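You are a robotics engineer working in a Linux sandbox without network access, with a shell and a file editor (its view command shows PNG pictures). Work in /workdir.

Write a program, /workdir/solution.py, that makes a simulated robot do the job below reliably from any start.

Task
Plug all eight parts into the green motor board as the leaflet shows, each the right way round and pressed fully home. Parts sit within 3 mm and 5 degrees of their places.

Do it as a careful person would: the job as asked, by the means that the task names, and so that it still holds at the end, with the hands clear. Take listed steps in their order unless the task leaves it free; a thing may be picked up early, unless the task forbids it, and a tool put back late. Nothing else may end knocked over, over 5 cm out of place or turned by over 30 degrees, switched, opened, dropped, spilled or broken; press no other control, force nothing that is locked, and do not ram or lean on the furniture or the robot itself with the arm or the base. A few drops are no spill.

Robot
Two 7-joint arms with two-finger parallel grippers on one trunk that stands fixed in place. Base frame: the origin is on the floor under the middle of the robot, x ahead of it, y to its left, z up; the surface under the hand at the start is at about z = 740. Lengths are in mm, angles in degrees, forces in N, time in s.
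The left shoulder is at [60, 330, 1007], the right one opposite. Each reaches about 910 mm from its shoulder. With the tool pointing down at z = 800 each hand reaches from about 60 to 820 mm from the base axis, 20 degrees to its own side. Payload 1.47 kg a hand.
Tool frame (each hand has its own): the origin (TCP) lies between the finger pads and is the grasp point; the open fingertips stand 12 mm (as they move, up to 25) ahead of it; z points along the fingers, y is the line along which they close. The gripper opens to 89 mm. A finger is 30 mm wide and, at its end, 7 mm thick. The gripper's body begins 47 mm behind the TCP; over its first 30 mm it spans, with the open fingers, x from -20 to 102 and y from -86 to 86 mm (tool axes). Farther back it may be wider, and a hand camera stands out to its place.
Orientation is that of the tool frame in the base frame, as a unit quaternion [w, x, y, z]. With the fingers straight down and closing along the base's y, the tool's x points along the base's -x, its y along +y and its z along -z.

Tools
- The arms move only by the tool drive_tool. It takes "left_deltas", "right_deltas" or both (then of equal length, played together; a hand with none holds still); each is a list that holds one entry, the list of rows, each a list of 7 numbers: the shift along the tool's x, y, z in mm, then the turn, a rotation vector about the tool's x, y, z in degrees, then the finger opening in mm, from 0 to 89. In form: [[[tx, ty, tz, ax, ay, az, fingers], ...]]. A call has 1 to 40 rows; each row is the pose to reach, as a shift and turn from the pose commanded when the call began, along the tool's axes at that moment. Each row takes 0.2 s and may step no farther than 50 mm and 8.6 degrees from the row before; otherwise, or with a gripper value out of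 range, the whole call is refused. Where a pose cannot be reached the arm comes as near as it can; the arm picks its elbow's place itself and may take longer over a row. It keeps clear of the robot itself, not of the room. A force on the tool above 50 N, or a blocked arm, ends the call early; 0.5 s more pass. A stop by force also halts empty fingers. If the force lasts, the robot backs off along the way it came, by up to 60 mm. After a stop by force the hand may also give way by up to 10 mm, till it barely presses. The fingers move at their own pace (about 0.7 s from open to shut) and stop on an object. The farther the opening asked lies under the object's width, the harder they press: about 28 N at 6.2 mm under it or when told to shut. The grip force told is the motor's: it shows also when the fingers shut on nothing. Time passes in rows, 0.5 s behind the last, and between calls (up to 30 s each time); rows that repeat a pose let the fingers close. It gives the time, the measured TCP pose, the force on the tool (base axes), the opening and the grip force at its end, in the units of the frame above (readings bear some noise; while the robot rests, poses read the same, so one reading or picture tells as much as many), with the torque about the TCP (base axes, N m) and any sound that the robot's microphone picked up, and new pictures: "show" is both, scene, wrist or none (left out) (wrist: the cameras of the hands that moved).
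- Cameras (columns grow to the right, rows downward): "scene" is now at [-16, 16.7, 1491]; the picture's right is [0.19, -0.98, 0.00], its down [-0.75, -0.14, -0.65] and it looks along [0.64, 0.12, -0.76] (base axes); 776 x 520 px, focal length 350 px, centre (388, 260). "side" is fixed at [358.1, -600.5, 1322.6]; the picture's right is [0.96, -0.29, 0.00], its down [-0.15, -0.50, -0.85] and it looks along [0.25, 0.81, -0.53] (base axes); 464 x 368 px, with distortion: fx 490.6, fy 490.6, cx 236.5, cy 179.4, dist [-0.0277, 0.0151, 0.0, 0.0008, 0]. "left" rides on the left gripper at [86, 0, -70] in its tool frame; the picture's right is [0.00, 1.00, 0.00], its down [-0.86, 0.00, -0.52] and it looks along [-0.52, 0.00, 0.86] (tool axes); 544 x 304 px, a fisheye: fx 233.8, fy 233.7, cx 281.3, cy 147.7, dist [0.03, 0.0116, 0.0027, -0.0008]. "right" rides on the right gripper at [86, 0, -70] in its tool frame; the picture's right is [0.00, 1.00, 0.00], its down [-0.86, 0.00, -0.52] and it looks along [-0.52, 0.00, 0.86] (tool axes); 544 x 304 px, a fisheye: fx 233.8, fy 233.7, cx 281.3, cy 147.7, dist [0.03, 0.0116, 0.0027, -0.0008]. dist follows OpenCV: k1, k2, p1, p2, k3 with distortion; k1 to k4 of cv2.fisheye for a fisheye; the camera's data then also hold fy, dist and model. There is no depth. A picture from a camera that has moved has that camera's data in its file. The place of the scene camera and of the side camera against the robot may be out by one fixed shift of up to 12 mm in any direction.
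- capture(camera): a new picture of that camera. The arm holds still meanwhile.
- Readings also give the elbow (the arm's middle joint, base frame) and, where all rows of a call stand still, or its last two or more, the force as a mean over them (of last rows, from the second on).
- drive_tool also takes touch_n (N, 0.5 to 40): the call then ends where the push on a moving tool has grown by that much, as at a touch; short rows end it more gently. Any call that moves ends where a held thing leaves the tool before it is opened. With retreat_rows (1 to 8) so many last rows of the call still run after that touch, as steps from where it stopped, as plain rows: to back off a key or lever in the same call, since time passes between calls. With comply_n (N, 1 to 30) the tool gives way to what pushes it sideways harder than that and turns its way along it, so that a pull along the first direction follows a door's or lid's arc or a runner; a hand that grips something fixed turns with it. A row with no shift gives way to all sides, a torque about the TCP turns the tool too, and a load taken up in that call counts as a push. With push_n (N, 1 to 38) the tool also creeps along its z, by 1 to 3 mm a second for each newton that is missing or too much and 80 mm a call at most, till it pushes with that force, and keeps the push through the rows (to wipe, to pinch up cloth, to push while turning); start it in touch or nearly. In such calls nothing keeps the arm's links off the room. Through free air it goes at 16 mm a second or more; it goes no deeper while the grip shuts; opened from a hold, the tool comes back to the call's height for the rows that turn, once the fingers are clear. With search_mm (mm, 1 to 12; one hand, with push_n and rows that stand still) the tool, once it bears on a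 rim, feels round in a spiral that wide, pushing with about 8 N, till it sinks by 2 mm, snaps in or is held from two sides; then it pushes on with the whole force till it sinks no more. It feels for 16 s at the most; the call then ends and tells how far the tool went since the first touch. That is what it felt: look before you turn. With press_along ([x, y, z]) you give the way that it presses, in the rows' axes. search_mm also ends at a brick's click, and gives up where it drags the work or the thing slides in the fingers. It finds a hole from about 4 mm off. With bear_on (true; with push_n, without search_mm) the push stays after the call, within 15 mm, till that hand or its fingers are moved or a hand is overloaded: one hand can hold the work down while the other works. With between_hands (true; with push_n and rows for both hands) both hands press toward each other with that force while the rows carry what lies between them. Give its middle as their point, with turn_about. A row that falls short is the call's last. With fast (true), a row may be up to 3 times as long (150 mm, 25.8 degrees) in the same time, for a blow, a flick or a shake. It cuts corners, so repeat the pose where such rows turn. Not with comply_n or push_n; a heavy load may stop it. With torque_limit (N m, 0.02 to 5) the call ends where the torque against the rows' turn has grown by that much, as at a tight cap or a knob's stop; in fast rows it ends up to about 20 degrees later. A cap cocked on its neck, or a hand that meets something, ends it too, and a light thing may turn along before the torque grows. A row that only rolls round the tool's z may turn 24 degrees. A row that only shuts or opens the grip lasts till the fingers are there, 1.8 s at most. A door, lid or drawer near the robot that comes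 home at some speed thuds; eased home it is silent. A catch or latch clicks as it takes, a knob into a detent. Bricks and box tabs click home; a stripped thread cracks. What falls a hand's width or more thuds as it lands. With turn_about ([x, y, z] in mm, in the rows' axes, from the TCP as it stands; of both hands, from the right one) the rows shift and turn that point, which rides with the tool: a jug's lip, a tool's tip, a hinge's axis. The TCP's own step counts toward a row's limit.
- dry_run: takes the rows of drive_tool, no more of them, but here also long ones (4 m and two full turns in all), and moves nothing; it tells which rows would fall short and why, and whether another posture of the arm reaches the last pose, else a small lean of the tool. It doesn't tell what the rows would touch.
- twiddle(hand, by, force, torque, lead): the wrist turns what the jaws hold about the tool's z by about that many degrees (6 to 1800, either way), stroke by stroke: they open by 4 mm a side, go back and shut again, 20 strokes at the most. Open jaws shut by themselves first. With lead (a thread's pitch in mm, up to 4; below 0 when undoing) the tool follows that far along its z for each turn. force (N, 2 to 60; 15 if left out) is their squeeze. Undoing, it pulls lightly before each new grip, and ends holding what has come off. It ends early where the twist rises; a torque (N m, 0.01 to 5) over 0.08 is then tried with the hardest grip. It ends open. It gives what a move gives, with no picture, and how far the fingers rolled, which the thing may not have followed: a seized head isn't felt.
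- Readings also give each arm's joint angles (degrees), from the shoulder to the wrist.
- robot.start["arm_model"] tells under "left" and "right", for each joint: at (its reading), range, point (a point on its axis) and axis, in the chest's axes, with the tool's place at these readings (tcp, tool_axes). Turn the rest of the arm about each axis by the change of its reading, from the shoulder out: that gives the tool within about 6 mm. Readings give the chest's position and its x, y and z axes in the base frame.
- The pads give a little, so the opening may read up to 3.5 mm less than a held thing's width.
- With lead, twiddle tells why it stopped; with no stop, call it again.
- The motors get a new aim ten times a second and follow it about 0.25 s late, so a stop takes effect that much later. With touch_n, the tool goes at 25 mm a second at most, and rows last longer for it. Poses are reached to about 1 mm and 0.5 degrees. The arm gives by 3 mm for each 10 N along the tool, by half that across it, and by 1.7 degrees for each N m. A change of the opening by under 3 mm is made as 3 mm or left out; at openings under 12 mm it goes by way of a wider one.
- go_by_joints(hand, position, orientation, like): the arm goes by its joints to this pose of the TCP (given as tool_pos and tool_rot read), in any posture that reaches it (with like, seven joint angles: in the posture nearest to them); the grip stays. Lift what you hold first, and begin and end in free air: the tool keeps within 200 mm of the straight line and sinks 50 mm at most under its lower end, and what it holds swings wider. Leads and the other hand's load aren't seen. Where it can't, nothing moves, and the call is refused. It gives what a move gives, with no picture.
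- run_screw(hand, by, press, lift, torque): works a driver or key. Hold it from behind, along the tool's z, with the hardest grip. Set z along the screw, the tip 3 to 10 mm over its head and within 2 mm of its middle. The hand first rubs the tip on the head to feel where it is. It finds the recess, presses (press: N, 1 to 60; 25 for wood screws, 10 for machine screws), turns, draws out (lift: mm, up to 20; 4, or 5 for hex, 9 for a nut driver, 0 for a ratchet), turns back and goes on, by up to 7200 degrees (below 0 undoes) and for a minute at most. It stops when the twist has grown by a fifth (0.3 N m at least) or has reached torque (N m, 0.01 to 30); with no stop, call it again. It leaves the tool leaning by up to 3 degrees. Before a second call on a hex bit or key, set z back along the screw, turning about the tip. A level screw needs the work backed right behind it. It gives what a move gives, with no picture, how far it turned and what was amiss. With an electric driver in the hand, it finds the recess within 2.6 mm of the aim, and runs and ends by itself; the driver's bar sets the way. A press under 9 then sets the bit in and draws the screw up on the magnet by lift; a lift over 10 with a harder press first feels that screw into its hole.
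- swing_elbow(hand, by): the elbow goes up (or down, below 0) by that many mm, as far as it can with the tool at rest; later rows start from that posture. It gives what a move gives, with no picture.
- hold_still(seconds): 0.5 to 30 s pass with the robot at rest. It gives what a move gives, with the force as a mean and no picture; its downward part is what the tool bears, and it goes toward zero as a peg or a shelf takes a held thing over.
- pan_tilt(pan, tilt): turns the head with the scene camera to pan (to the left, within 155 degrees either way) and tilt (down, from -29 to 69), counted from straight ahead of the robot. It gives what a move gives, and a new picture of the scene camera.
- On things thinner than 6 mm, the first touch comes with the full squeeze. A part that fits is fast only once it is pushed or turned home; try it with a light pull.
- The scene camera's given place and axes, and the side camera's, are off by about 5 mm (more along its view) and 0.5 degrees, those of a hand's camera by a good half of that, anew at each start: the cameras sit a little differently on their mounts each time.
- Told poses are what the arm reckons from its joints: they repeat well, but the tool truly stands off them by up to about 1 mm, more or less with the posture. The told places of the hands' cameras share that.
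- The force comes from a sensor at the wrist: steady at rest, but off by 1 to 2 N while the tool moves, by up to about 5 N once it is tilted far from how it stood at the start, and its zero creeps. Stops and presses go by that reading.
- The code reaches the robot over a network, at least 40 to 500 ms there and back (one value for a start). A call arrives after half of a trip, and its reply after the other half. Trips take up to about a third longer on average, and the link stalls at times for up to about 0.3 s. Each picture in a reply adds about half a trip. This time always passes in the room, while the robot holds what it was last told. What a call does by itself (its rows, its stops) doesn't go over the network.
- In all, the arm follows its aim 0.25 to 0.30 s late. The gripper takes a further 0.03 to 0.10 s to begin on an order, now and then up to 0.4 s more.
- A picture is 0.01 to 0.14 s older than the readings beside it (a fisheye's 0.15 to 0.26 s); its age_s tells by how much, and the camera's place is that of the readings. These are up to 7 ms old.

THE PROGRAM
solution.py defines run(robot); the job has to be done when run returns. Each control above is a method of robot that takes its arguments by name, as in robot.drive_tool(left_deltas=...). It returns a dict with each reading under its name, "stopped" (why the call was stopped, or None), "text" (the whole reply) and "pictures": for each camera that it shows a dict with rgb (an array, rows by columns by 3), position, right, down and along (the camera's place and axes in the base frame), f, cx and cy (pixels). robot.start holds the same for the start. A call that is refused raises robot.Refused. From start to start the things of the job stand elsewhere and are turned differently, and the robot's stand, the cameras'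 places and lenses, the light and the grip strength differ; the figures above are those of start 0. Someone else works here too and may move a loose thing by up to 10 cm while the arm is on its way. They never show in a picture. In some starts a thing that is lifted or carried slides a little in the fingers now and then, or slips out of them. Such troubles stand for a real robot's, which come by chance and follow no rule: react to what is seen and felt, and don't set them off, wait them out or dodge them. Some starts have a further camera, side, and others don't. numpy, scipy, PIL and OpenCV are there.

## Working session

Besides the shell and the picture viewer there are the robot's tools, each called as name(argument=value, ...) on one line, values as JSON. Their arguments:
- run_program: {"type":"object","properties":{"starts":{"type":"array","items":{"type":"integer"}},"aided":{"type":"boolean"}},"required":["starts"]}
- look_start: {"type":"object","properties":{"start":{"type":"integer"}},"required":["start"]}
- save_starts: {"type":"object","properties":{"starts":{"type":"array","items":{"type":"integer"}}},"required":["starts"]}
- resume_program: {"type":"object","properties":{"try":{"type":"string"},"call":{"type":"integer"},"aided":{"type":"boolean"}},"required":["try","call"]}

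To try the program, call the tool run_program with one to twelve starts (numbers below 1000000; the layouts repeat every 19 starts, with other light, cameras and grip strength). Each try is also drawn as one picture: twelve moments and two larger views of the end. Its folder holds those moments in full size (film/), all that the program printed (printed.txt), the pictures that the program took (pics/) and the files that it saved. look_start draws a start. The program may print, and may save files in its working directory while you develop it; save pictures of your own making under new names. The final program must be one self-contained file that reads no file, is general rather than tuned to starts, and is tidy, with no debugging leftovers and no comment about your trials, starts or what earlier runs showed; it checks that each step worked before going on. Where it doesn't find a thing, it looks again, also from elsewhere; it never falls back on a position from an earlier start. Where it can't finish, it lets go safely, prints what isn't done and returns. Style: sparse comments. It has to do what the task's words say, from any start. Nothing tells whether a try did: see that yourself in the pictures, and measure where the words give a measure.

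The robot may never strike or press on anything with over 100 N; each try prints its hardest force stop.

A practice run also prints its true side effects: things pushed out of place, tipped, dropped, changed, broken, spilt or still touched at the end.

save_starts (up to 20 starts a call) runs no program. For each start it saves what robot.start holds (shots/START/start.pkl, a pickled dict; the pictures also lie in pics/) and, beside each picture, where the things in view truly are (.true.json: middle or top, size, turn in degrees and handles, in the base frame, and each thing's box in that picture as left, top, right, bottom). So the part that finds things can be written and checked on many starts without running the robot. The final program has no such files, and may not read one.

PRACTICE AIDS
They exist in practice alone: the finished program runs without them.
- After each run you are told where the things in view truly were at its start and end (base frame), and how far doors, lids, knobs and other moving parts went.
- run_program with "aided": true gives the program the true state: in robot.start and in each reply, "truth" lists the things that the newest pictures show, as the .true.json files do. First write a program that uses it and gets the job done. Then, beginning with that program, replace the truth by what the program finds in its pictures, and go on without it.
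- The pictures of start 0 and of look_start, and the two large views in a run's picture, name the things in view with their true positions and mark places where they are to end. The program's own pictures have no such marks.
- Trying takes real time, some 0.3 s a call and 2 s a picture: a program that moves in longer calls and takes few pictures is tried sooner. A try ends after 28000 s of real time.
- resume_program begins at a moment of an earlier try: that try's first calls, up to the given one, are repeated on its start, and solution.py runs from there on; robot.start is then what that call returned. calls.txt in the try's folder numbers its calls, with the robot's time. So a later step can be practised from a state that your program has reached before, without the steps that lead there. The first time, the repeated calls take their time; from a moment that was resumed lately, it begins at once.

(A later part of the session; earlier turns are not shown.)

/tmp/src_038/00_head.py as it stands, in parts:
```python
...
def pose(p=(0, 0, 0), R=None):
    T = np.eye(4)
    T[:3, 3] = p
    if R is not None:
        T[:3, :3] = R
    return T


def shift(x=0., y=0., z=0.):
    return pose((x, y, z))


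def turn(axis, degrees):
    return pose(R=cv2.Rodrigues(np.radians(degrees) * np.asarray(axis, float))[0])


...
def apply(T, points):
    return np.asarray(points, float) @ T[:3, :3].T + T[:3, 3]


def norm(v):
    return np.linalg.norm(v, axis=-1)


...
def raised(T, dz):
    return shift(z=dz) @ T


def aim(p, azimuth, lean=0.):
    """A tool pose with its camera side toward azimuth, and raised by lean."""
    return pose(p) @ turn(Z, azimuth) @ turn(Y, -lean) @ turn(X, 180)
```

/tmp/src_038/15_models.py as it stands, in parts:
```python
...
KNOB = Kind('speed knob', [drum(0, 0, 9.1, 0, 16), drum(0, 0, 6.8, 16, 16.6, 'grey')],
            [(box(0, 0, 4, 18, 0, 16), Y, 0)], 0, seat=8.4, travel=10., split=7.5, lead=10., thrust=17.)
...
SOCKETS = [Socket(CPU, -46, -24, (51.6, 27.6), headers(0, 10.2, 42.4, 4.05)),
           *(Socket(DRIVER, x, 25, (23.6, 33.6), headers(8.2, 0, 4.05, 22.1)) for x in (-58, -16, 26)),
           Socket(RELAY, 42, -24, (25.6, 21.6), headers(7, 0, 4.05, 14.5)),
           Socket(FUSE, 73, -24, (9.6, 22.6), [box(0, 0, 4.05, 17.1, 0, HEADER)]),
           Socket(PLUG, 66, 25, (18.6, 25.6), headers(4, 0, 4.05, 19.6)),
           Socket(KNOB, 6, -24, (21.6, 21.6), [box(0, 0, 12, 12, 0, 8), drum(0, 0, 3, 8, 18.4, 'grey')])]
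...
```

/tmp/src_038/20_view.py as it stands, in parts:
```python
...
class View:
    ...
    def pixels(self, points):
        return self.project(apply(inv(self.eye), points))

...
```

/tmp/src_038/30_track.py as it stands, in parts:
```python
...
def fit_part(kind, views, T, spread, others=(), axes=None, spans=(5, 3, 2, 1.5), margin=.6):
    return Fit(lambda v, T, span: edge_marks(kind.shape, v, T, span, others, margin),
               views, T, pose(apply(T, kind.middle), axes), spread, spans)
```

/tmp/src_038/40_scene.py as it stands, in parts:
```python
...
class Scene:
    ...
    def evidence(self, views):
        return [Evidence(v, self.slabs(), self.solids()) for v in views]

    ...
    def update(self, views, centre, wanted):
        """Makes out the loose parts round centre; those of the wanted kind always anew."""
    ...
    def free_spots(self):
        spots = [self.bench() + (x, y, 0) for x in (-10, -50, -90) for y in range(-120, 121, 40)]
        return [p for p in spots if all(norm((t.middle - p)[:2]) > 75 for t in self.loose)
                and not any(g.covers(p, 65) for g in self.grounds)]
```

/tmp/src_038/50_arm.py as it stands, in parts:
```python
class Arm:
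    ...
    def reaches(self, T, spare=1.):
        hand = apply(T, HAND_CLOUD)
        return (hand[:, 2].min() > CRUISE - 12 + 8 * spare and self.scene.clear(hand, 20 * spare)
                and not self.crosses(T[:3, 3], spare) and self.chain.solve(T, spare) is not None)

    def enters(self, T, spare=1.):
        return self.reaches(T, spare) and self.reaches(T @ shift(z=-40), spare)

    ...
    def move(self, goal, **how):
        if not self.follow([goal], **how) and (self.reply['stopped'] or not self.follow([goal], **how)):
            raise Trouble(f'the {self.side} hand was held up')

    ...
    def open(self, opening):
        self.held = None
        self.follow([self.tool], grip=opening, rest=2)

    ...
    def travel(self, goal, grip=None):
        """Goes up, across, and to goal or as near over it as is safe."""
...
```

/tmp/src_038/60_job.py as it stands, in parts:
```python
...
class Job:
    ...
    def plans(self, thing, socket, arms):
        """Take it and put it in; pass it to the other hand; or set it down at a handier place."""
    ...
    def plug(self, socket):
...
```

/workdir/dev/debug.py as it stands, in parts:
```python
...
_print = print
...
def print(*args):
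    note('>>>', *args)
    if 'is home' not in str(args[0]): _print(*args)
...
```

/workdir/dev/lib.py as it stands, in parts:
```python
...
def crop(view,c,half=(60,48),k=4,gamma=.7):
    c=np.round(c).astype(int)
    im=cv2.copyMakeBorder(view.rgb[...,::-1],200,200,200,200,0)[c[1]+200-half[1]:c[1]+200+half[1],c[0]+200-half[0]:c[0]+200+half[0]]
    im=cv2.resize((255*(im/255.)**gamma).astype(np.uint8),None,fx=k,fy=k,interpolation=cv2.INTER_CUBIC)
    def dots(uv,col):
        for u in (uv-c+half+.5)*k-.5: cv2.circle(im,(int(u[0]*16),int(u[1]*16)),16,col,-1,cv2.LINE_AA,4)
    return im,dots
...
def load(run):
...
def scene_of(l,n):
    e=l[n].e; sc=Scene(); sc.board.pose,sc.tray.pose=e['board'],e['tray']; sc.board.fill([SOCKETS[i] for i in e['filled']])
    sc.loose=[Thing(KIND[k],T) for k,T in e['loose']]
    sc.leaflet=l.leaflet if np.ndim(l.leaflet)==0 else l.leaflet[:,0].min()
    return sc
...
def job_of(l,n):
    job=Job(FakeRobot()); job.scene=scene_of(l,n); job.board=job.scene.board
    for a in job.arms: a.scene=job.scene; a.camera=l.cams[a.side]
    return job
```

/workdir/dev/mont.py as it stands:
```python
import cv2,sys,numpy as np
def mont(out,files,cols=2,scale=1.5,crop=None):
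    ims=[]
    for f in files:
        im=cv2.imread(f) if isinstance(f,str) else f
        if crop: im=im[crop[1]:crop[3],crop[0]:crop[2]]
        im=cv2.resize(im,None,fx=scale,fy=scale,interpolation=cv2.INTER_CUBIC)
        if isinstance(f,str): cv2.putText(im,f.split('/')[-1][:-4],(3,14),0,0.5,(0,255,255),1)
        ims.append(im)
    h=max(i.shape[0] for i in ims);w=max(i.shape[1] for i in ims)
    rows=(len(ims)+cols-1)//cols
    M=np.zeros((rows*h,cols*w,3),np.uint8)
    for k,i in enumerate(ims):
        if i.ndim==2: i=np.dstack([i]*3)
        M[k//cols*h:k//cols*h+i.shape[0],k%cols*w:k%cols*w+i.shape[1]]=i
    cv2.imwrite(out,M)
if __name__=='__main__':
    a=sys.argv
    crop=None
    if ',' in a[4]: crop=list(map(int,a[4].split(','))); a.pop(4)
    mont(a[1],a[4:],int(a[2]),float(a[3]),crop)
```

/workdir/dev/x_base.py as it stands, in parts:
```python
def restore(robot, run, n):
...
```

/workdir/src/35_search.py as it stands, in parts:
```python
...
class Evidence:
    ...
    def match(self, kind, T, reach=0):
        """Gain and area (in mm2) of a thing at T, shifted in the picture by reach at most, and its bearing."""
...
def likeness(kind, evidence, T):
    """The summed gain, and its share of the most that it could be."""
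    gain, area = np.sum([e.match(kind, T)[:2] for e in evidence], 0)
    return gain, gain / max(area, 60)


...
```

```bash
cd /workdir; export OMP_NUM_THREADS=1 OPENBLAS_NUM_THREADS=1; R=$(ls runs | grep -E "^03[34]"); nohup python3 dev/reg.py $R > /tmp/reg_new.txt 2>&1 &
cd /workdir; cat dev/x_base.py dev/x_knob.py; cat dev/mk.sh dev/release.py; sed -n 1,5p runs/036_start107/calls.txt; sed -n 648,660p runs/036_start107/calls.txt | cut -c1-200
```

```text
def restore(robot, run, n):
    d = pickle.load(open(f'/workdir/runs/{run}/log.pkl', 'rb')); e = d['log'][n - 1]
    s0 = pickle.load(open('/workdir/shots/0/start.pkl', 'rb'))
    for k in ('arm_model', 'chest position', 'chest axes'): robot.start.setdefault(k, s0[k])
    job = Job(robot); sc = job.scene
    for a in job.arms: a.camera.correct(d['cams'][a.side][0]); a.camera.white = d['cams'][a.side][1]
    sc.board.pose, sc.tray.pose, sc.leaflet = e['board'], e['tray'], d['leaflet']; sc.board.fill([SOCKETS[i] for i in e['filled']])
    sc.loose = [Thing([k for k in KINDS if k.name == name][0], T) for name, T in e['loose']]
    return job

_insert = Job.insert
_modes = ['lying', 'lying2']
def _ins(self, arm, socket, i):
    if not _modes: return _insert(self, arm, socket, i)
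    mode = _modes.pop(0); _print('test:', mode)
    p = np.array((440, 40, TABLE + 28 + (0 if mode == 'lying' else 45)))
    T = aim(p, arm.outward(p), 70 if mode == 'lying' else 75)
    arm.travel(T); arm.move(T, pace=10); arm.open(50); arm.move(raised(arm.tool, 70))
    self.scene.hint = None
Job.insert = _ins
def _work(self):
    job = restore(self.robot, '036_start107', 129)
    self.__dict__.update(job.__dict__)
    _print(self.plug(SOCKETS[7]))
Job.work = _work
#!/bin/bash
# debug build: sources + hooks
cd /workdir; cat src/*.py dev/debug.py "$@" > solution.py; python3 -m py_compile solution.py
import glob,re,sys,ast
s='\n\n\n'.join(open(f).read().strip('\n') for f in sorted(glob.glob('/workdir/src/*.py')))+'\n'
s=s.replace('def note(*args):\n    pass\n\n\n','')
s=re.sub(r'^ *note\(.*\n','',s,flags=re.M)
s=re.sub(r'\n{4,}','\n\n\n',s)
ast.parse(s); assert 'note' not in s
open(sys.argv[1] if len(sys.argv)>1 else '/workdir/solution.py','w').write(s)
print(len(s.split('\n')),'lines; longest',max(map(len,s.split('\n'))))
1 4.3 s go_by_joints
2 6.6 s drive_tool
3 7.7 s drive_tool
4 9.6 s drive_tool
5 10.6 s drive_tool
648 1320.5 s drive_tool
649 1321.6 s drive_tool
650 1324.7 s drive_tool
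651 1325.8 s drive_tool
652 1329.0 s drive_tool
653 1330.1 s drive_tool
654 1334.4 s drive_tool
655 1338.3 s drive_tool
656 1339.4 s drive_tool
657 1344.2 s drive_tool
658 1345.3 s drive_tool
659 1352.5 s drive_tool
660 1356.7 s drive_tool
```

```bash
cd /workdir; export OMP_NUM_THREADS=1 OPENBLAS_NUM_THREADS=1; cat > dev/x_knob.py <<'E'

_insert = Job.insert
_modes = ['lying', 'lying2']
def _ins(self, arm, socket, i):
    if not _modes: return _insert(self, arm, socket, i)
    mode = _modes.pop(0)
    for lean, spot, az in itertools.product((65, 55), self.scene.free_spots(), range(0, 360, 20)):
        T = aim(spot + (0, 0, 32 if mode == 'lying' else 50), az, lean)
        if arm.reaches(T, .5) and arm.reaches(raised(T, 40), .5): break
    _print('test:', mode, lean, spot, az)
    arm.travel(T); arm.move(T, pace=10); arm.open(50); arm.move(raised(arm.tool, 60))
    self.scene.hint = spot
Job.insert = _ins
def _work(self):
    job = restore(self.robot, '036_start107', 129)
    self.__dict__.update(job.__dict__)
    _print(self.plug(SOCKETS[7]))
Job.work = _work
E
cat > dev/t2.py <<'E'
from lib import *
l=load('036_start107'); job=job_of(l,129); arm=job.arms[0]
print(job.scene.free_spots())
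for h in (32,50):
  for lean, spot, az in itertools.product((65, 55), job.scene.free_spots(), range(0, 360, 20)):
    T = aim(spot + (0, 0, h), az, lean)
    if arm.reaches(T, .5) and arm.reaches(raised(T, 40), .5): print(h,lean,spot,az); break
E
python3 dev/t2.py; dev/mk.sh dev/x_base.py dev/x_knob.py
```

```text
[array([459.18,  89.17, 740.  ]), array([459.18, 129.17, 740.  ]), array([ 419.18, -110.83,  740.  ]), array([419.18, -70.83, 740.  ]), array([419.18, -30.83, 740.  ]), array([419.18,   9.17, 740.  ]), array([419.18,  49.17, 740.  ]), array([419.18,  89.17, 740.  ]), array([419.18, 129.17, 740.  ]), array([ 379.18, -110.83,  740.  ]), array([379.18, -70.83, 740.  ]), array([379.18, -30.83, 740.  ]), array([379.18,   9.17, 740.  ]), array([379.18,  49.17, 740.  ]), array([379.18,  89.17, 740.  ]), array([379.18, 129.17, 740.  ])]
50 55 [459.18  89.17 740.  ] 0
```

```bash
cd /workdir; sed -i "s/32 if mode == 'lying' else 50/50 if mode == 'lying' else 62/" dev/x_knob.py; dev/mk.sh dev/x_base.py dev/x_knob.py
```

```text
(no output)
```

resume_program(try="036_start107", call=653, aided=true)

```text
start 107: the program ran to its end; ended at 1730 s after 143 calls; force stops 0; side effects: none; picture: runs/039_start107/film.png
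truly, at the start (base frame, mm): motor board middle [636.0, 172.0, 759.0], turned 100.0 degrees; processor module middle [544.0, -42.0, 762.0], turned -87.0 degrees; motor driver middle [650.0, -37.0, 763.0], turned -176.0 degrees; motor driver middle [652.0, -78.0, 763.0], turned -87.0 degrees; motor driver middle [655.0, -133.0, 763.0], turned -87.0 degrees; relay middle [596.0, -26.0, 767.0], turned -87.0 degrees; fuse middle [604.0, -108.0, 754.0], turned -49.0 degrees; terminal plug middle [602.0, -136.0, 762.0], turned -87.0 degrees; speed knob middle [554.0, -111.0, 760.0], turned 174.0 degrees; module board middle [594.0, -82.0, 749.0], turned -87.0 degrees
truly, at the end (base frame, mm): motor board middle [636.0, 172.0, 759.0], turned 100.0 degrees; processor module middle [668.0, 130.0, 770.0], turned 100.0 degrees; motor driver middle [621.0, 110.0, 771.0], turned 100.0 degrees; motor driver middle [614.0, 152.0, 771.0], turned 100.0 degrees; motor driver middle [607.0, 193.0, 771.0], turned 100.0 degrees; relay middle [653.0, 217.0, 775.0], turned 100.0 degrees; fuse middle [647.0, 248.0, 770.0], turned 99.0 degrees; terminal plug middle [600.0, 233.0, 771.0], turned -80.0 degrees; speed knob middle [519.0, 209.0, 749.0], turned -68.0 degrees
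test: lying 55 [459.6  88.2 740. ] 0
test: lying2 65 [459.6  88.2 740. ] 0
Trying again: the left hand was held up.
Trying again: a pose is out of the right hand's reach.
Trying again: a pose is out of the right hand's reach.
Trying again: a pose is out of the right hand's reach.
Trying again: a pose is out of the right hand's reach.
Trying again: a pose is out of the right hand's reach.
Trying again: a pose is out of the right hand's reach.
Trying again: a pose is out of the right hand's reach.
Trying again: a pose is out of the right hand's reach.
Trying again: a pose is out of the right hand's reach.
Trying again: a pose is out of the right hand's reach.
Trying again: a pose is out of the right hand's reach.
False
Not plugged in: speed knob.
filled 7 calls 143 pics 36 cpu 99
```

```bash
cd /workdir; grep -v "  bear" runs/039_start107/notes.txt | cut -c1-220; tail -45 runs/039_start107/moves.txt | cut -c1-330
```

```text
 10   4 examine left speed knob ([531.3 -33.7 760.4] 0.10 0.57)
 10   4 plans ((1.77 left _ins) (0.88 left set_down) (0.26 right _ins) (0.88 right set_down))
 12   5 pick [-0.3  0.1 -0.4  0.  -0.   1.5] 0.89 0.35
 15   5 grasp 18.00 17.70 None [ 0.   0.2  0.2 -0.4 -0.2  0. ]
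 16   6     true-in-hand [-0.4 -0.2 -0.9] tilt 0 0
 16   6 hold [-0.3  0.1] 0.65 80 free [-0.3  0.1  0.  -0.8  3.8 -0. ] 0.77 17.70
 17   6 lift [ 0.  -0.3 -0.1]
 28   9 examine left speed knob ([437.9  22.3 748.1] 89.98 0.99)
 28   9 plans ((-inf left _ins) (-0.20 left set_down) (-0.03 left pass_over) (-inf right _ins) (-0.20 right set_down) (0.86 right pass_over))
 36  12 examine right speed knob ([437.3  21.9 748.9] 90.24 1.11)
 36  12 plans ((-inf right _ins) (-0.20 right set_down) (0.96 right pass_over))
 38  13 pick [ 0.2  0.7  0.2 -0.  -0.  -1. ] 0.94 0.70
 42  13 grasp 18.00 17.70 None [ 0.   0.3 -0.  -0.1 -0.1  0.1]
 43  14     true-in-hand [-0.6  0.1  0.1] tilt 89 90
 43  14 hold [-0.3  0. ] 0.80 64 free [ -0.1  -0.    0.   -6.7 -10.2  -0. ] 0.68 17.70
 44  14 lift [ 0.2 -0.1 -0.2]
 50  15     true-in-hand [ 1.  -0.6 -0.6] tilt 135 45
 50  15 hold [ 0.6 -0.2] 0.85 67 free [ -0.3  -0.4   0.   -2.7 -10.6  -0. ] 0.84 17.70
 56  18 pass [-0.9 -0.4  0.4 -0.6 15.6 -2.6] 0.46 151
 60  18 grasp 18.00 18.10 None [ 0.  -0.2  0.2 -0.1  0.3 -0.1]
 65  18 jump right [ 370. -470.  940.] [-70. -32.  41. 143.  23.  63. -44.]
 67  19     true-in-hand [-0.2  0.2  0.8] tilt 135 61
 67  19 hold [ 0.1 -0.1] 0.44 54 free [  1.    0.5   0.   -0.7 -15.7   0. ] 0.42 18.10
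 79  21 >>> Trying again: the left hand was held up.
 82  21 jump left [370. 470. 940.] [ -90.   56.  104.  121.  126.  -83. -147.]
 92  25 examine left speed knob None
 93  25 jump left [370. 470. 940.] [-58. -28.  31. 144.  16.  61. -38.]
103  29 examine left speed knob None
112  33 examine left speed knob ([518.7 209.2 747.5] 90.42 1.25)
112  33 plans ((-inf left _ins) (-0.20 left set_down) (-0.03 left pass_over) (-inf right _ins) (-0.20 right set_down) (0.88 right pass_over))
113  33 jump left [370. 470. 940.] [-56. -27.  29. 144.  15.  61. -37.]
120  36 examine right speed knob ([518.5 209.1 749.5] 90.22 1.24)
120  36 plans ((-inf right _ins) (-0.20 right set_down) (0.88 right pass_over))
120  36 >>> Trying again: a pose is out of the right hand's reach.
122  36 plans ((-inf left _ins) (-0.20 left set_down) (-0.03 left pass_over) (-inf right _ins) (-0.20 right set_down) (0.63 right pass_over))
122  36 >>> Trying again: a pose is out of the right hand's reach.
124  36 plans ((-inf left _ins) (-0.20 left set_down) (-0.03 left pass_over) (-inf right _ins) (-0.20 right set_down) (0.63 right pass_over))
124  36 >>> Trying again: a pose is out of the right hand's reach.
126  36 plans ((-inf left _ins) (-0.20 left set_down) (-0.03 left pass_over) (-inf right _ins) (-0.20 right set_down) (0.61 right pass_over))
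126  36 >>> Trying again: a pose is out of the right hand's reach.
128  36 plans ((-inf left _ins) (-0.20 left set_down) (-0.03 left pass_over) (-inf right _ins) (-0.20 right set_down) (0.61 right pass_over))
128  36 >>> Trying again: a pose is out of the right hand's reach.
130  36 plans ((-inf left _ins) (-0.20 left set_down) (-0.03 left pass_over) (-inf right _ins) (-0.20 right set_down) (0.38 right pass_over))
130  36 >>> Trying again: a pose is out of the right hand's reach.
132  36 plans ((-inf left _ins) (-0.20 left set_down) (-0.03 left pass_over) (-inf right _ins) (-0.20 right set_down) (0.38 right pass_over))
132  36 >>> Trying again: a pose is out of the right hand's reach.
134  36 plans ((-inf left _ins) (-0.20 left set_down) (-0.03 left pass_over) (-inf right _ins) (-0.20 right set_down) (0.36 right pass_over))
134  36 >>> Trying again: a pose is out of the right hand's reach.
136  36 plans ((-inf left _ins) (-0.20 left set_down) (-0.03 left pass_over) (-inf right _ins) (-0.20 right set_down) (0.36 right pass_over))
136  36 >>> Trying again: a pose is out of the right hand's reach.
138  36 plans ((-inf left _ins) (-0.20 left set_down) (-0.03 left pass_over) (-inf right _ins) (-0.20 right set_down) (0.13 right pass_over))
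138  36 >>> Trying again: a pose is out of the right hand's reach.
140  36 plans ((-inf left _ins) (-0.20 left set_down) (-0.03 left pass_over) (-inf right _ins) (-0.20 right set_down) (0.13 right pass_over))
140  36 >>> Trying again: a pose is out of the right hand's reach.
143  36 >>> Not plugged in: speed knob.
 97 r {'pace': 35} want [139.7 434.2  65.9  10.9 -17.9 -61.1] off [-1.2 -1.2 -0.1 -0.1  0.1  0.1] F [0.5 0.  0.2] q [-27 -24   2 145   1  59 -25] open 88.7 | 
 98 l {'pace': 35} want [125.4 539.9 128.2  -0.    0.  -33.5] off [ 0.7 -1.4 -0.9  0.1  0.   0.2] F [1.3 0.  1.1] q [ 18  37  29  97 -22  52  89] open 88.7 | 
 99 l {'rest': 1, 'show': 'wrist'} want [ 0.  0.  0. -0. -0. -0.] off [-0.2 -0.   0.3 -0.  -0.  -0. ] F [1.2 0.  1.2] q [ 18  37  29  97 -22  52  89] open 88.7 | 
100 l {'pace': 35} want [  3.  -26.5  -1.7 -13.2  17.1  73.9] off [-0.2  0.5  0.5  0.2  0.2 -0.4] F [ 1.4 -0.2  1.5] q [  2  28  39 122 -45  21  33] open 88.7 | 
101 l {'rest': 1, 'show': 'wrist'} want [ 0.  0.  0.  0. -0. -0.] off [ 0.2  0.4 -0.  -0.2 -0.1  0.3] F [ 1.6 -0.1  1.3] q [  1  28  39 122 -45  21  33] open 88.7 | 
102 l {'pace': 35} want [ 23.7 -11.6  10.7 -13.1 -17.1  74.3] off [-0.2 -0.3 -0.2 -0.2  0.  -0. ] F [1.4 0.  1.3] q [ -1  48  54  94 -44  61 -50] open 88.7 | 
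103 l {'rest': 1, 'show': 'wrist'} want [ 0.  0.  0. -0.  0. -0.] off [-0.  -0.1 -0.1  0.   0.  -0.3] F [1.6 0.4 1.3] q [ -1  48  54  94 -44  60 -50] open 88.7 | 
105 l {'pace': 35} want [-151.6  -47.4 -142.4   29.7    2.7 -168.1] off [-0.1 -0.   0.2  0.1 -0.1  0.3] F [ 1.4 -0.1  1.1] q [ 17  31  21  80 -32  73 100] open 88.7 | 
106 l {'rest': 1, 'show': 'wrist'} want [ 0. -0.  0. -0. -0. -0.] off [-0.1  0.1 -0.   0.1  0.   0.1] F [ 1.2 -0.1  1.3] q [ 17  31  21  80 -32  73 100] open 88.7 | 
107 l {'pace': 35} want [  -3.4 -168.   153.3    0.8  -19.9   -6.2] off [-1.1  1.2  0.5 -0.2  0.1 -0.3] F [ 1.4 -0.2  1.3] q [ -8  16  24 128 -11  38  84] open 88.7 | 
108 l {'rest': 1, 'show': 'wrist'} want [ 0.  0.  0.  0.  0. -0.] off [ 0.9 -0.7  0.3 -0.1  0.1  0. ] F [1.3 0.1 1.3] q [ -8  16  24 128 -10  38  84] open 88.7 | 
109 l {'pace': 35} want [  4.  -28.4  -5.4 -13.1  16.6  74.5] off [-0.4  0.6  0.2 -0.1 -0.2  0.1] F [1.5 0.  0.8] q [-20   5  32 150 -13   6  10] open 88.7 | 
110 l {'rest': 1, 'show': 'wrist'} want [0. 0. 0. 0. 0. 0.] off [ 0.   0.1  0.2 -0.1  0.  -0.1] F [1.6 0.  1.2] q [-20   5  32 150 -13   6  10] open 88.7 | 
111 l {'pace': 35} want [ 23.4 -11.4  12.5 -12.7 -17.   74.2] off [-0.2  0.2 -0.8  0.3  0.  -0.2] F [1.3 0.  1.2] q [-30  20  44 127 -21  40 -61] open 88.7 | 
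112 l {'rest': 1, 'show': 'wrist'} want [-0.  0.  0. -0. -0.  0.] off [-0.3 -0.3  0.   0.2  0.  -0. ] F [1.2 0.  1.2] q [-30  20  44 127 -21  40 -61] open 88.7 | 
113 l {'pace': 35} want [-250.3  145.5 -130.8   -0.4   -0.4  -89.6] off [ 0.7 -0.4 -0.8 -0.1 -0.   0.3] F [1.3 0.  1.2] q [-56 -27  29 144  15  61 -37] open 88.7 | 
115 r {'pace': 35} want [ 138.3 -683.3  129.4    0.1   -0.1   25.3] off [ 1.   0.1 -0.6 -0.2  0.1  0.2] F [0.3 0.1 0.1] q [ 39  64  27  48 -26  73  85] open 88.7 | 
116 r {'rest': 1, 'show': 'wrist'} want [-0.  0.  0. -0.  0. -0.] off [ 0.3 -0.6  0.3 -0.   0.  -0. ] F [0.  0.1 0.1] q [ 39  64  27  48 -26  73  85] open 88.7 | 
117 r {'pace': 35} want [  2.4  28.4  -4.   13.3  17.1 -74.3] off [ 0.2 -0.3 -0.2  0.3  0.3 -0.3] F [0.4 0.1 0.3] q [ 16  48  41  93 -49  35  29] open 88.7 | 
118 r {'rest': 1, 'show': 'wrist'} want [-0. -0.  0.  0. -0. -0.] off [ 0.2  0.2  0.1 -0.  -0.   0.1] F [0.1 0.2 0. ] q [ 16  48  41  93 -49  35  29] open 88.7 | 
119 r {'pace': 35} want [ 22.5  10.9  13.3  13.  -17.5 -73.9] off [-1.1 -0.3  0.4 -0.  -0.3  0.2] F [ 0.4 -0.1  0. ] q [ 30  69  48  48 -46  77 -60] open 88.7 | 
120 r {'rest': 1, 'show': 'wrist'} want [-0.  0. -0. -0. -0. -0.] off [ 0.6 -0.2 -0.  -0.2 -0.   0.2] F [0.1 0.2 0.2] q [ 30  69  48  48 -46  77 -60] open 88.7 | 
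121 r {'grip': 94.7, 'rest': 2} want [ 0. -0.  0.  0.  0.  0.] off [-0.1 -0.1  0.   0.   0.   0. ] F [0.2 0.2 0.2] q [ 30  69  48  48 -46  77 -60] open 88.7 | 
122 r {'pace': 12} want [  0.   0. -50.   0.   0.   0.] off [ 0.3 -0.2  0.2  0.1 -0.1 -0.2] F [0.  0.3 0.1] q [ 31  66  48  44 -44  83 -62] open 88.7 | 
123 r {'grip': 94.7, 'rest': 2} want [-0.  0.  0.  0. -0.  0.] off [-0.2 -0.1  0.1 -0.1  0.1  0.2] F [ 0.3  0.2 -0.2] q [ 31  66  48  44 -44  83 -62] open 88.7 | 
124 r {'pace': 12} want [ -0.   0. -50.   0.   0.   0.] off [-0.4  1.1  0.1  0.1  0.1 -0. ] F [0.3 0.1 0.2] q [ 37  67  47  30 -42  91 -66] open 88.7 | 
125 r {'grip': 94.7, 'rest': 2} want [ 0.  0. -0. -0. -0.  0.] off [ 0.4 -0.3  0.1 -0.  -0.   0. ] F [0.2 0.4 0. ] q [ 37  67  47  30 -42  91 -66] open 88.7 | 
126 r {'pace': 12} want [  0.   0. -50.  -0.  -0.   0.] off [-0.4 -1.1 35.3  0.1  0.1  0. ] F [0.5 0.4 0.4] q [ 41  69  45  21 -42  96 -68] open 88.7 | 
127 r {'grip': 94.7, 'rest': 2} want [-0.  0.  0.  0.  0.  0.] off [ 0.4 -0.3  1.   0.   0.   0. ] F [ 0.   0.1 -0.2] q [ 41  69  45  21 -41  96 -68] open 88.7 | 
128 r {'pace': 12} want [ -0.   0. -50.   0.   0.   0.] off [-0.  -1.6 40.6 -0.2  0.1 -0.2] F [0.3 0.4 0.1] q [ 41  68  44  22 -41  96 -68] open 88.7 | 
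129 r {'grip': 94.7, 'rest': 2} want [-0.  0.  0. -0.  0. -0.] off [ 0.1  0.1  0.  -0.   0.  -0. ] F [0.3 0.4 0.1] q [ 41  68  44  22 -41  96 -68] open 88.7 | 
130 r {'pace': 12} want [ -0.   0. -50.  -0.   0.  -0.] off [-0.7 -1.4 40.4 -0.2 -0.   0.2] F [ 0.   0.2 -0.1] q [ 41  67  44  22 -40  96 -68] open 88.7 | 
131 r {'grip': 94.7, 'rest': 2} want [-0.  0. -0.  0. -0.  0.] off [-0.  -0.1 -0.3 -0.1  0.1  0. ] F [ 0.   0.1 -0.1] q [ 41  67  44  22 -40  96 -68] open 88.7 | 
132 r {'pace': 12} want [  0.   0. -50.  -0.  -0.   0.] off [-0.9 -2.6 40.3  0.   0.  -0.2] F [0.3 0.1 0. ] q [ 40  64  42  24 -37  96 -68] open 88.7 | 
133 r {'grip': 94.7, 'rest': 2} want [ 0. -0.  0.  0. -0.  0.] off [-0.2  0.2 -0.1  0.1  0.1  0.2] F [0.3 0.2 0. ] q [ 41  66  41  22 -37  97 -69] open 88.7 | 
134 r {'pace': 12} want [ -0.   0. -50.  -0.   0.  -0.] off [-0.1 -1.  40.5 -0.5  0.1 -0.2] F [ 0.1  0.3 -0.1] q [ 41  64  40  22 -36  97 -69] open 88.7 | 
135 r {'grip': 94.7, 'rest': 2} want [ 0.  0. -0.  0.  0. -0.] off [ 0.   0.  -0.1 -0.  -0.   0.2] F [ 0.3  0.3 -0.1] q [ 41  64  40  22 -36  97 -69] open 88.7 | 
136 r {'pace': 12} want [ -0.   0. -50.   0.   0.   0.] off [-0.2 -2.2 40.4 -0.1  0.2 -0.6] F [ 0.3  0.2 -0.2] q [ 43  64  36  19 -32  98 -70] open 88.7 | 
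137 r {'grip': 94.7, 'rest': 2} want [-0.  0.  0.  0.  0. -0.] off [ 0.2  0.   0.3 -0.  -0.   0.1] F [0.2 0.1 0. ] q [ 42  63  36  22 -32  97 -70] open 88.7 | 
138 r {'pace': 12} want [  0.   0. -50.   0.  -0.  -0.] off [ 0.5 -1.  47.1  0.   0.  -0.1] F [ 0.3  0.  -0.1] q [ 43  64  35  19 -31  99 -71] open 88.7 | 
139 r {'grip': 94.7, 'rest': 2} want [ 0.  0.  0.  0.  0. -0.] off [-0.3  0.3 -0.2 -0.  -0.   0.1] F [0.3 0.  0. ] q [ 42  63  35  22 -31  98 -70] open 88.7 | 
140 r {'pace': 12} want [ -0.   0. -50.   0.  -0.  -0.] off [-0.2 -1.4 45.3  0.  -0.  -0. ] F [ 0.2  0.3 -0.3] q [ 42  62  35  22 -31  98 -70] open 88.7 | 
141 r {'grip': 94.7, 'rest': 2} want [ 0. -0.  0.  0. -0. -0.] off [-0.2  0.3 -0.3 -0.2 -0.  -0. ] F [0.3 0.1 0. ] q [ 42  62  35  22 -31  98 -70] open 88.7 | 
142 r {'pace': 12} want [  0.   0. -50.  -0.   0.   0.] off [ 0.4 -1.1 46.8 -0.1 -0.1 -0. ] F [0.8 0.2 0.1] q [ 42  59  29  27 -25  95 -70] open 88.7 | 
143 r {'pace': 35} want [-460.5 -496.8   28.4    0.4   -1.5  124.8] off [-1.9  0.8 -1.2  0.   0.1  0.1] F [0.2 0.1 0. ] q [-26 -24   1 145   0  59 -25] open 88.7 | 
```

View /workdir/runs/039_start107/film.png

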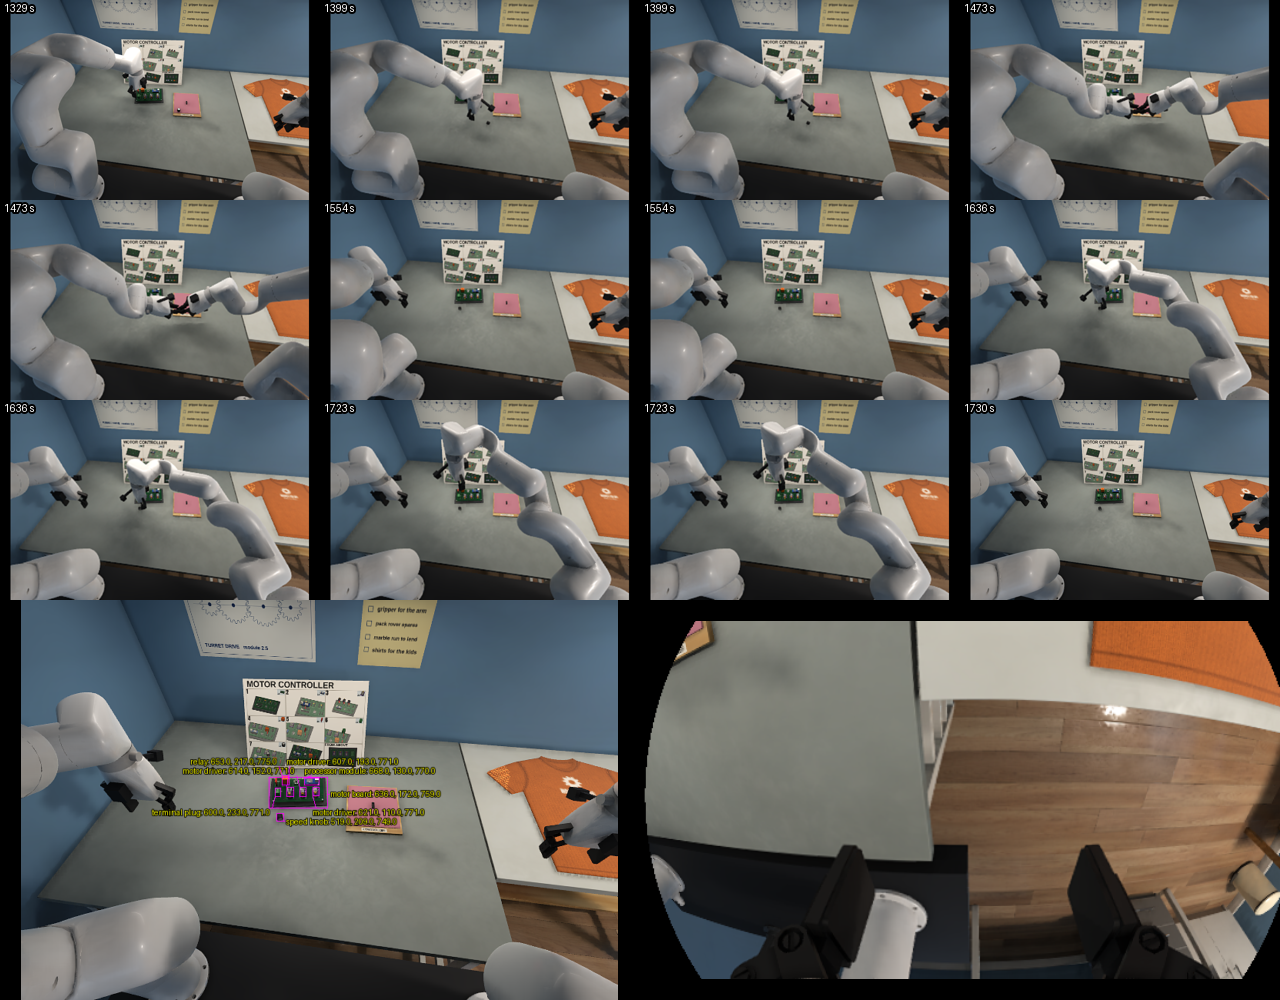

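```bash
cd /workdir; export OMP_NUM_THREADS=1 OPENBLAS_NUM_THREADS=1; cat /tmp/reg_new.txt; cat > dev/t3.py <<'E'
from lib import *
l=load('039_start107'); ims=[]
for ns in ((7,8,9),(10,11,12),(31,32,33),(34,35,36)):
    row=[]
    sc=scene_of(l,ns[-1]+1 if ns[-1]<36 else 36)
    for n in ns:
        v=l[n]; t=[t for t in v.truth if 'knob' in t['name']][0]
        row.append(crop(v,v.pixels(np.array(t['centre'])),(35,35),4)[0])
    print(t,[(x.middle,x.pose[:3,2]) for x in sc.loose])
    ims.append(np.hstack(row))
row=[]
for n in (14,15,19):
    v=l[n]; t=[t for t in v.truth if 'knob' in t['name']][0]
    row.append(crop(v,v.pixels(np.array(t['centre'])),(35,35),4)[0])
ims.append(np.hstack(row))
row=[]
for n in (16,17,18):
    v=l[n]; t=[t for t in v.truth if 'knob' in t['name']][0]
    row.append(crop(v,v.pixels(np.array(t['centre'])),(35,35),4)[0])
ims.append(np.hstack(row))
cv2.imwrite('v/a.png',np.hstack([np.vstack(ims[:3]),np.vstack(ims[3:])]))
E
python3 dev/t3.py
```

```text
033_start69 64 right fuse 8.5 ['OFF fuse [-0.4  2.4 -1. ] tilt 86 +3 trust 0.75 r6']
{'name': 'speed knob', 'centre': [438.0, 22.0, 749.0], 'size': [18.0, 18.0, 17.0], 'yaw': -24.0, 'tilt': 89, 'foot_top_z': [736.0, 761.0]} [(array([437.94,  22.33, 748.14]), array([0.42, 0.91, 0.  ]))]
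{'name': 'speed knob', 'centre': [438.0, 22.0, 749.0], 'size': [18.0, 18.0, 17.0], 'yaw': -24.0, 'tilt': 89, 'foot_top_z': [736.0, 761.0]} [(array([437.27,  21.94, 748.93]), array([-0.41, -0.91, -0.  ]))]
{'name': 'speed knob', 'centre': [519.0, 209.0, 749.0], 'size': [18.0, 18.0, 17.0], 'yaw': -68.0, 'tilt': 90, 'foot_top_z': [738.0, 759.0]} [(array([518.71, 209.17, 747.48]), array([-0.93, -0.37, -0.01]))]
{'name': 'speed knob', 'centre': [519.0, 209.0, 749.0], 'size': [18.0, 18.0, 17.0], 'yaw': -68.0, 'tilt': 90, 'foot_top_z': [738.0, 759.0]} [(array([518.71, 209.17, 747.48]), array([-0.93, -0.37, -0.01]))]
```

View /workdir/v/a.png

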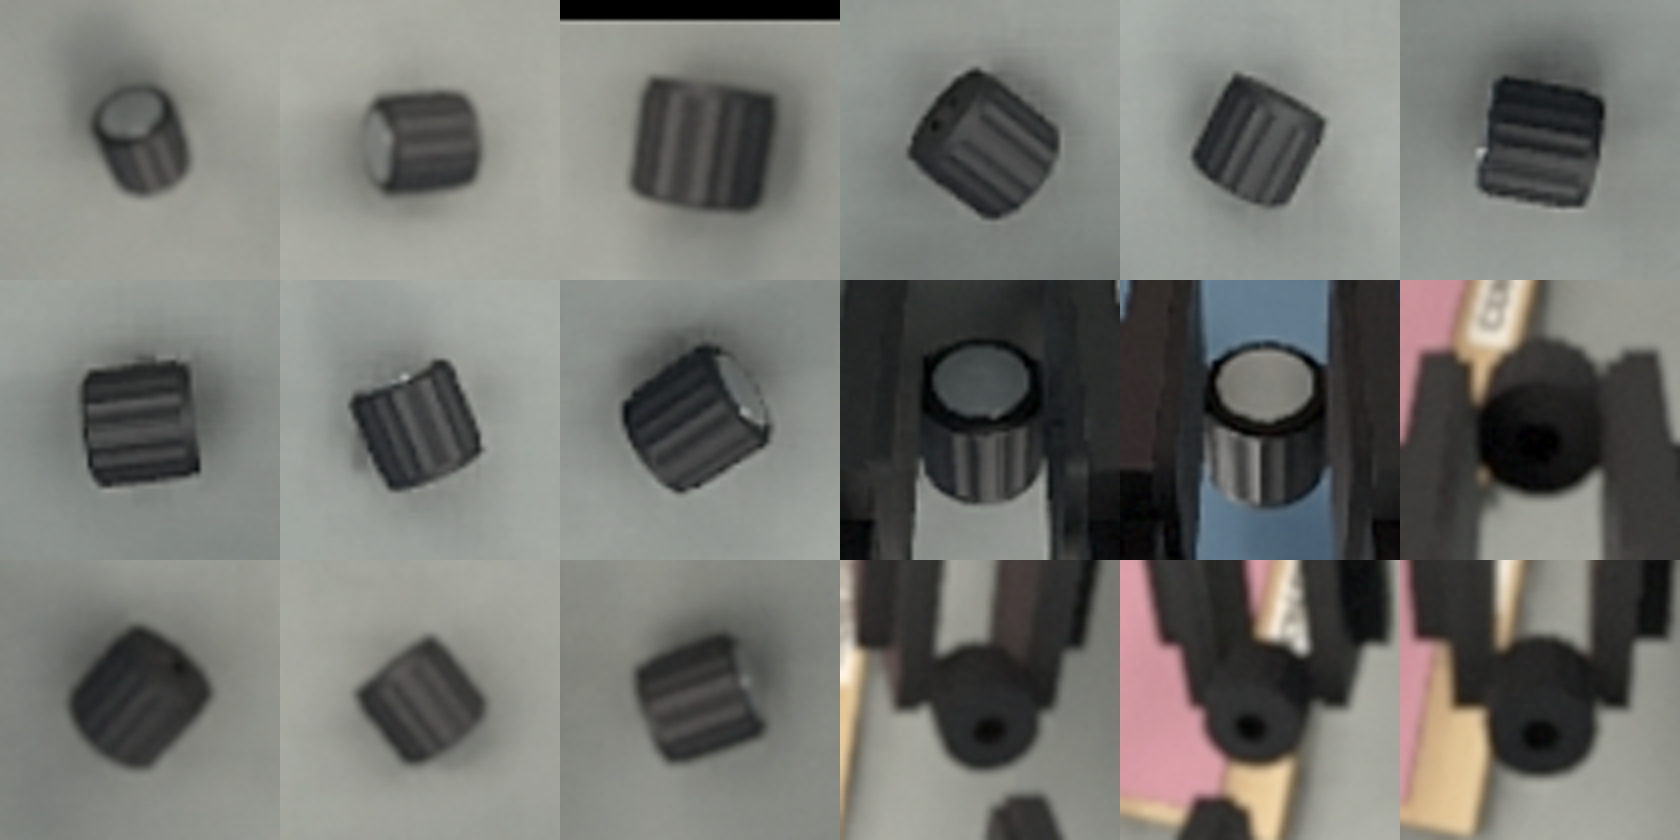

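```bash
cd /workdir; export OMP_NUM_THREADS=1 OPENBLAS_NUM_THREADS=1; cat > dev/t3.py <<'E'
from lib import *
l=load('039_start107'); ims=[]
for ns in ((7,8,9),(10,11,12),(31,32,33),(34,35,36)):
    vs=[l[n] for n in ns]; sc=scene_of(l,ns[-1]); sc.loose=[]
    t=[t for t in vs[-1].truth if 'knob' in t['name']][0]
    ev=sc.evidence(vs); sc.update(vs,np.array(t['centre']),KNOB); th=sc.loose[0]
    print(t['yaw'],th.middle,th.pose[:3,2],th.trust)
    for T in (th.pose, th.pose@shift(z=16)@turn(X,180)):
        f=fit_part(KNOB,vs,T,(4,4,4,.1,.1,10),spans=(3,2,1.5))
        print('   ',T[:3,2],np.round(likeness(KNOB,ev,T),2),[round(e.match(KNOB,T)[0]) for e in ev],'refit',np.round(likeness(KNOB,ev,f.pose),2),round(f.support,2),f.count)
job=job_of(l,36); job.scene=sc
for a in job.arms: a.scene=sc
for p in job.plans(th,SOCKETS[7],job.arms):
    if p.merit>-9: print(p.merit,p.arm.side,p.then.func.__name__,p.tool[:3,3],p.tool[:3,2],[p.arm.enters(p.tool,s) for s in (1,.6,.4,0)], norm(apply(p.tool, (0, 0, -287)) - p.arm.chain.shoulder))
E
python3 dev/t3.py; cat dev/slips.py | head -30
```

```text
-24.0 [437.94  22.33 748.14] [0.42 0.91 0.  ] 0.9886062575537495
    [0.42 0.91 0.  ] [344.97   0.82] [67, 130, 148] refit [341.89   0.81] 0.72 239
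    [-0.42 -0.91 -0.  ] [302.15   0.66] [64, 92, 146] refit [293.83   0.63] 0.82 204
-24.0 [437.27  21.94 748.93] [-0.41 -0.91 -0.  ] 1.113965922777027
    [-0.41 -0.91 -0.  ] [527.86   0.84] [197, 143, 188] refit [532.98   0.85] 0.82 226
    [0.41 0.91 0.  ] [534.36   0.88] [198, 141, 196] refit [534.74   0.9 ] 0.72 221
-68.0 [518.71 209.17 747.48] [-0.93 -0.37 -0.01] 1.2456180202822291
    [-0.93 -0.37 -0.01] [596.62   0.96] [326, 130, 140] refit [596.71   0.96] 0.78 219
    [0.93 0.37 0.01] [501.93   0.8 ] [242, 126, 134] refit [498.74   0.8 ] 0.73 227
-68.0 [518.53 209.13 749.53] [-0.92 -0.38 -0.  ] 1.23825392482631
    [-0.92 -0.38 -0.  ] [517.59   0.92] [210, 124, 183] refit [516.29   0.92] 0.84 219
    [0.92 0.38 0.  ] [443.93   0.79] [136, 115, 192] refit [442.08   0.78] 0.83 251
-0.20000000000000007 left set_down [518.2  210.17 770.2 ] [ 0.02 -0.05 -1.  ] [True, True, True, True] 466.45925019811614
-0.026980309602642416 left pass_over [534.84 217.04 770.27] [ 0.02 -0.05 -1.  ] [True, True, True, True] 481.11817729108765
-0.20000000000000007 right set_down [518.2  210.17 770.2 ] [ 0.02 -0.05 -1.  ] [True, True, True, True] 715.9454873288158
0.8828086389672721 right pass_over [534.84 217.04 770.27] [ 0.02 -0.05 -1.  ] [False, False, False, False] 731.7990217145793
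from lib import *
import re
for run in sys.argv[1:]:
    run=os.path.basename(run.rstrip('/'))
    try: notes=open(f'runs/{run}/notes.txt').read().split('\n')
    except FileNotFoundError: continue
    if not any('slipped out' in n for n in notes): continue
    d=pickle.load(open(f'runs/{run}/log.pkl','rb'))['log']
    moves=open(f'runs/{run}/moves.txt').read().split('\n')
    st=pickle.load(open(glob.glob('shots/*/start.pkl')[0],'rb')) if glob.glob('shots/*/start.pkl') else None
    for i,n in enumerate(notes):
        m=re.match(r'\s*(\d+)\s+(\d+) >>> Trying again: the (.*) slipped out',n)
        if not m: continue
        call,pic,name=int(m[1]),int(m[2]),m[3]
        mv=[x for x in moves if re.match(r'\s*%d '%call,x)][0]
        side='left' if mv.split()[1]=='l' else 'right'
        q=np.array(re.search(r' q \[(.*?)\]',mv)[1].split(),float)
        T=Chain(st,side).forward(q)[0]
        g=[x for x in notes[:i] if ' grasp ' in x][-1].split()[3]
        nxt=[x for x in notes[i:] if 'examine' in x and name in x and 'None' not in x]
        found=np.array(re.search(r'\(\[(.*?)\]',nxt[0])[1].split(),float) if nxt else None
        print(run,call,side,name,'w',g,'at',T[:3,3].round(),'tilt',round(angle(T[:3,2],-Z)),'found',found,None if found is None else round(norm((found-T[:3,3])[:2])),'|',mv[:75])
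```

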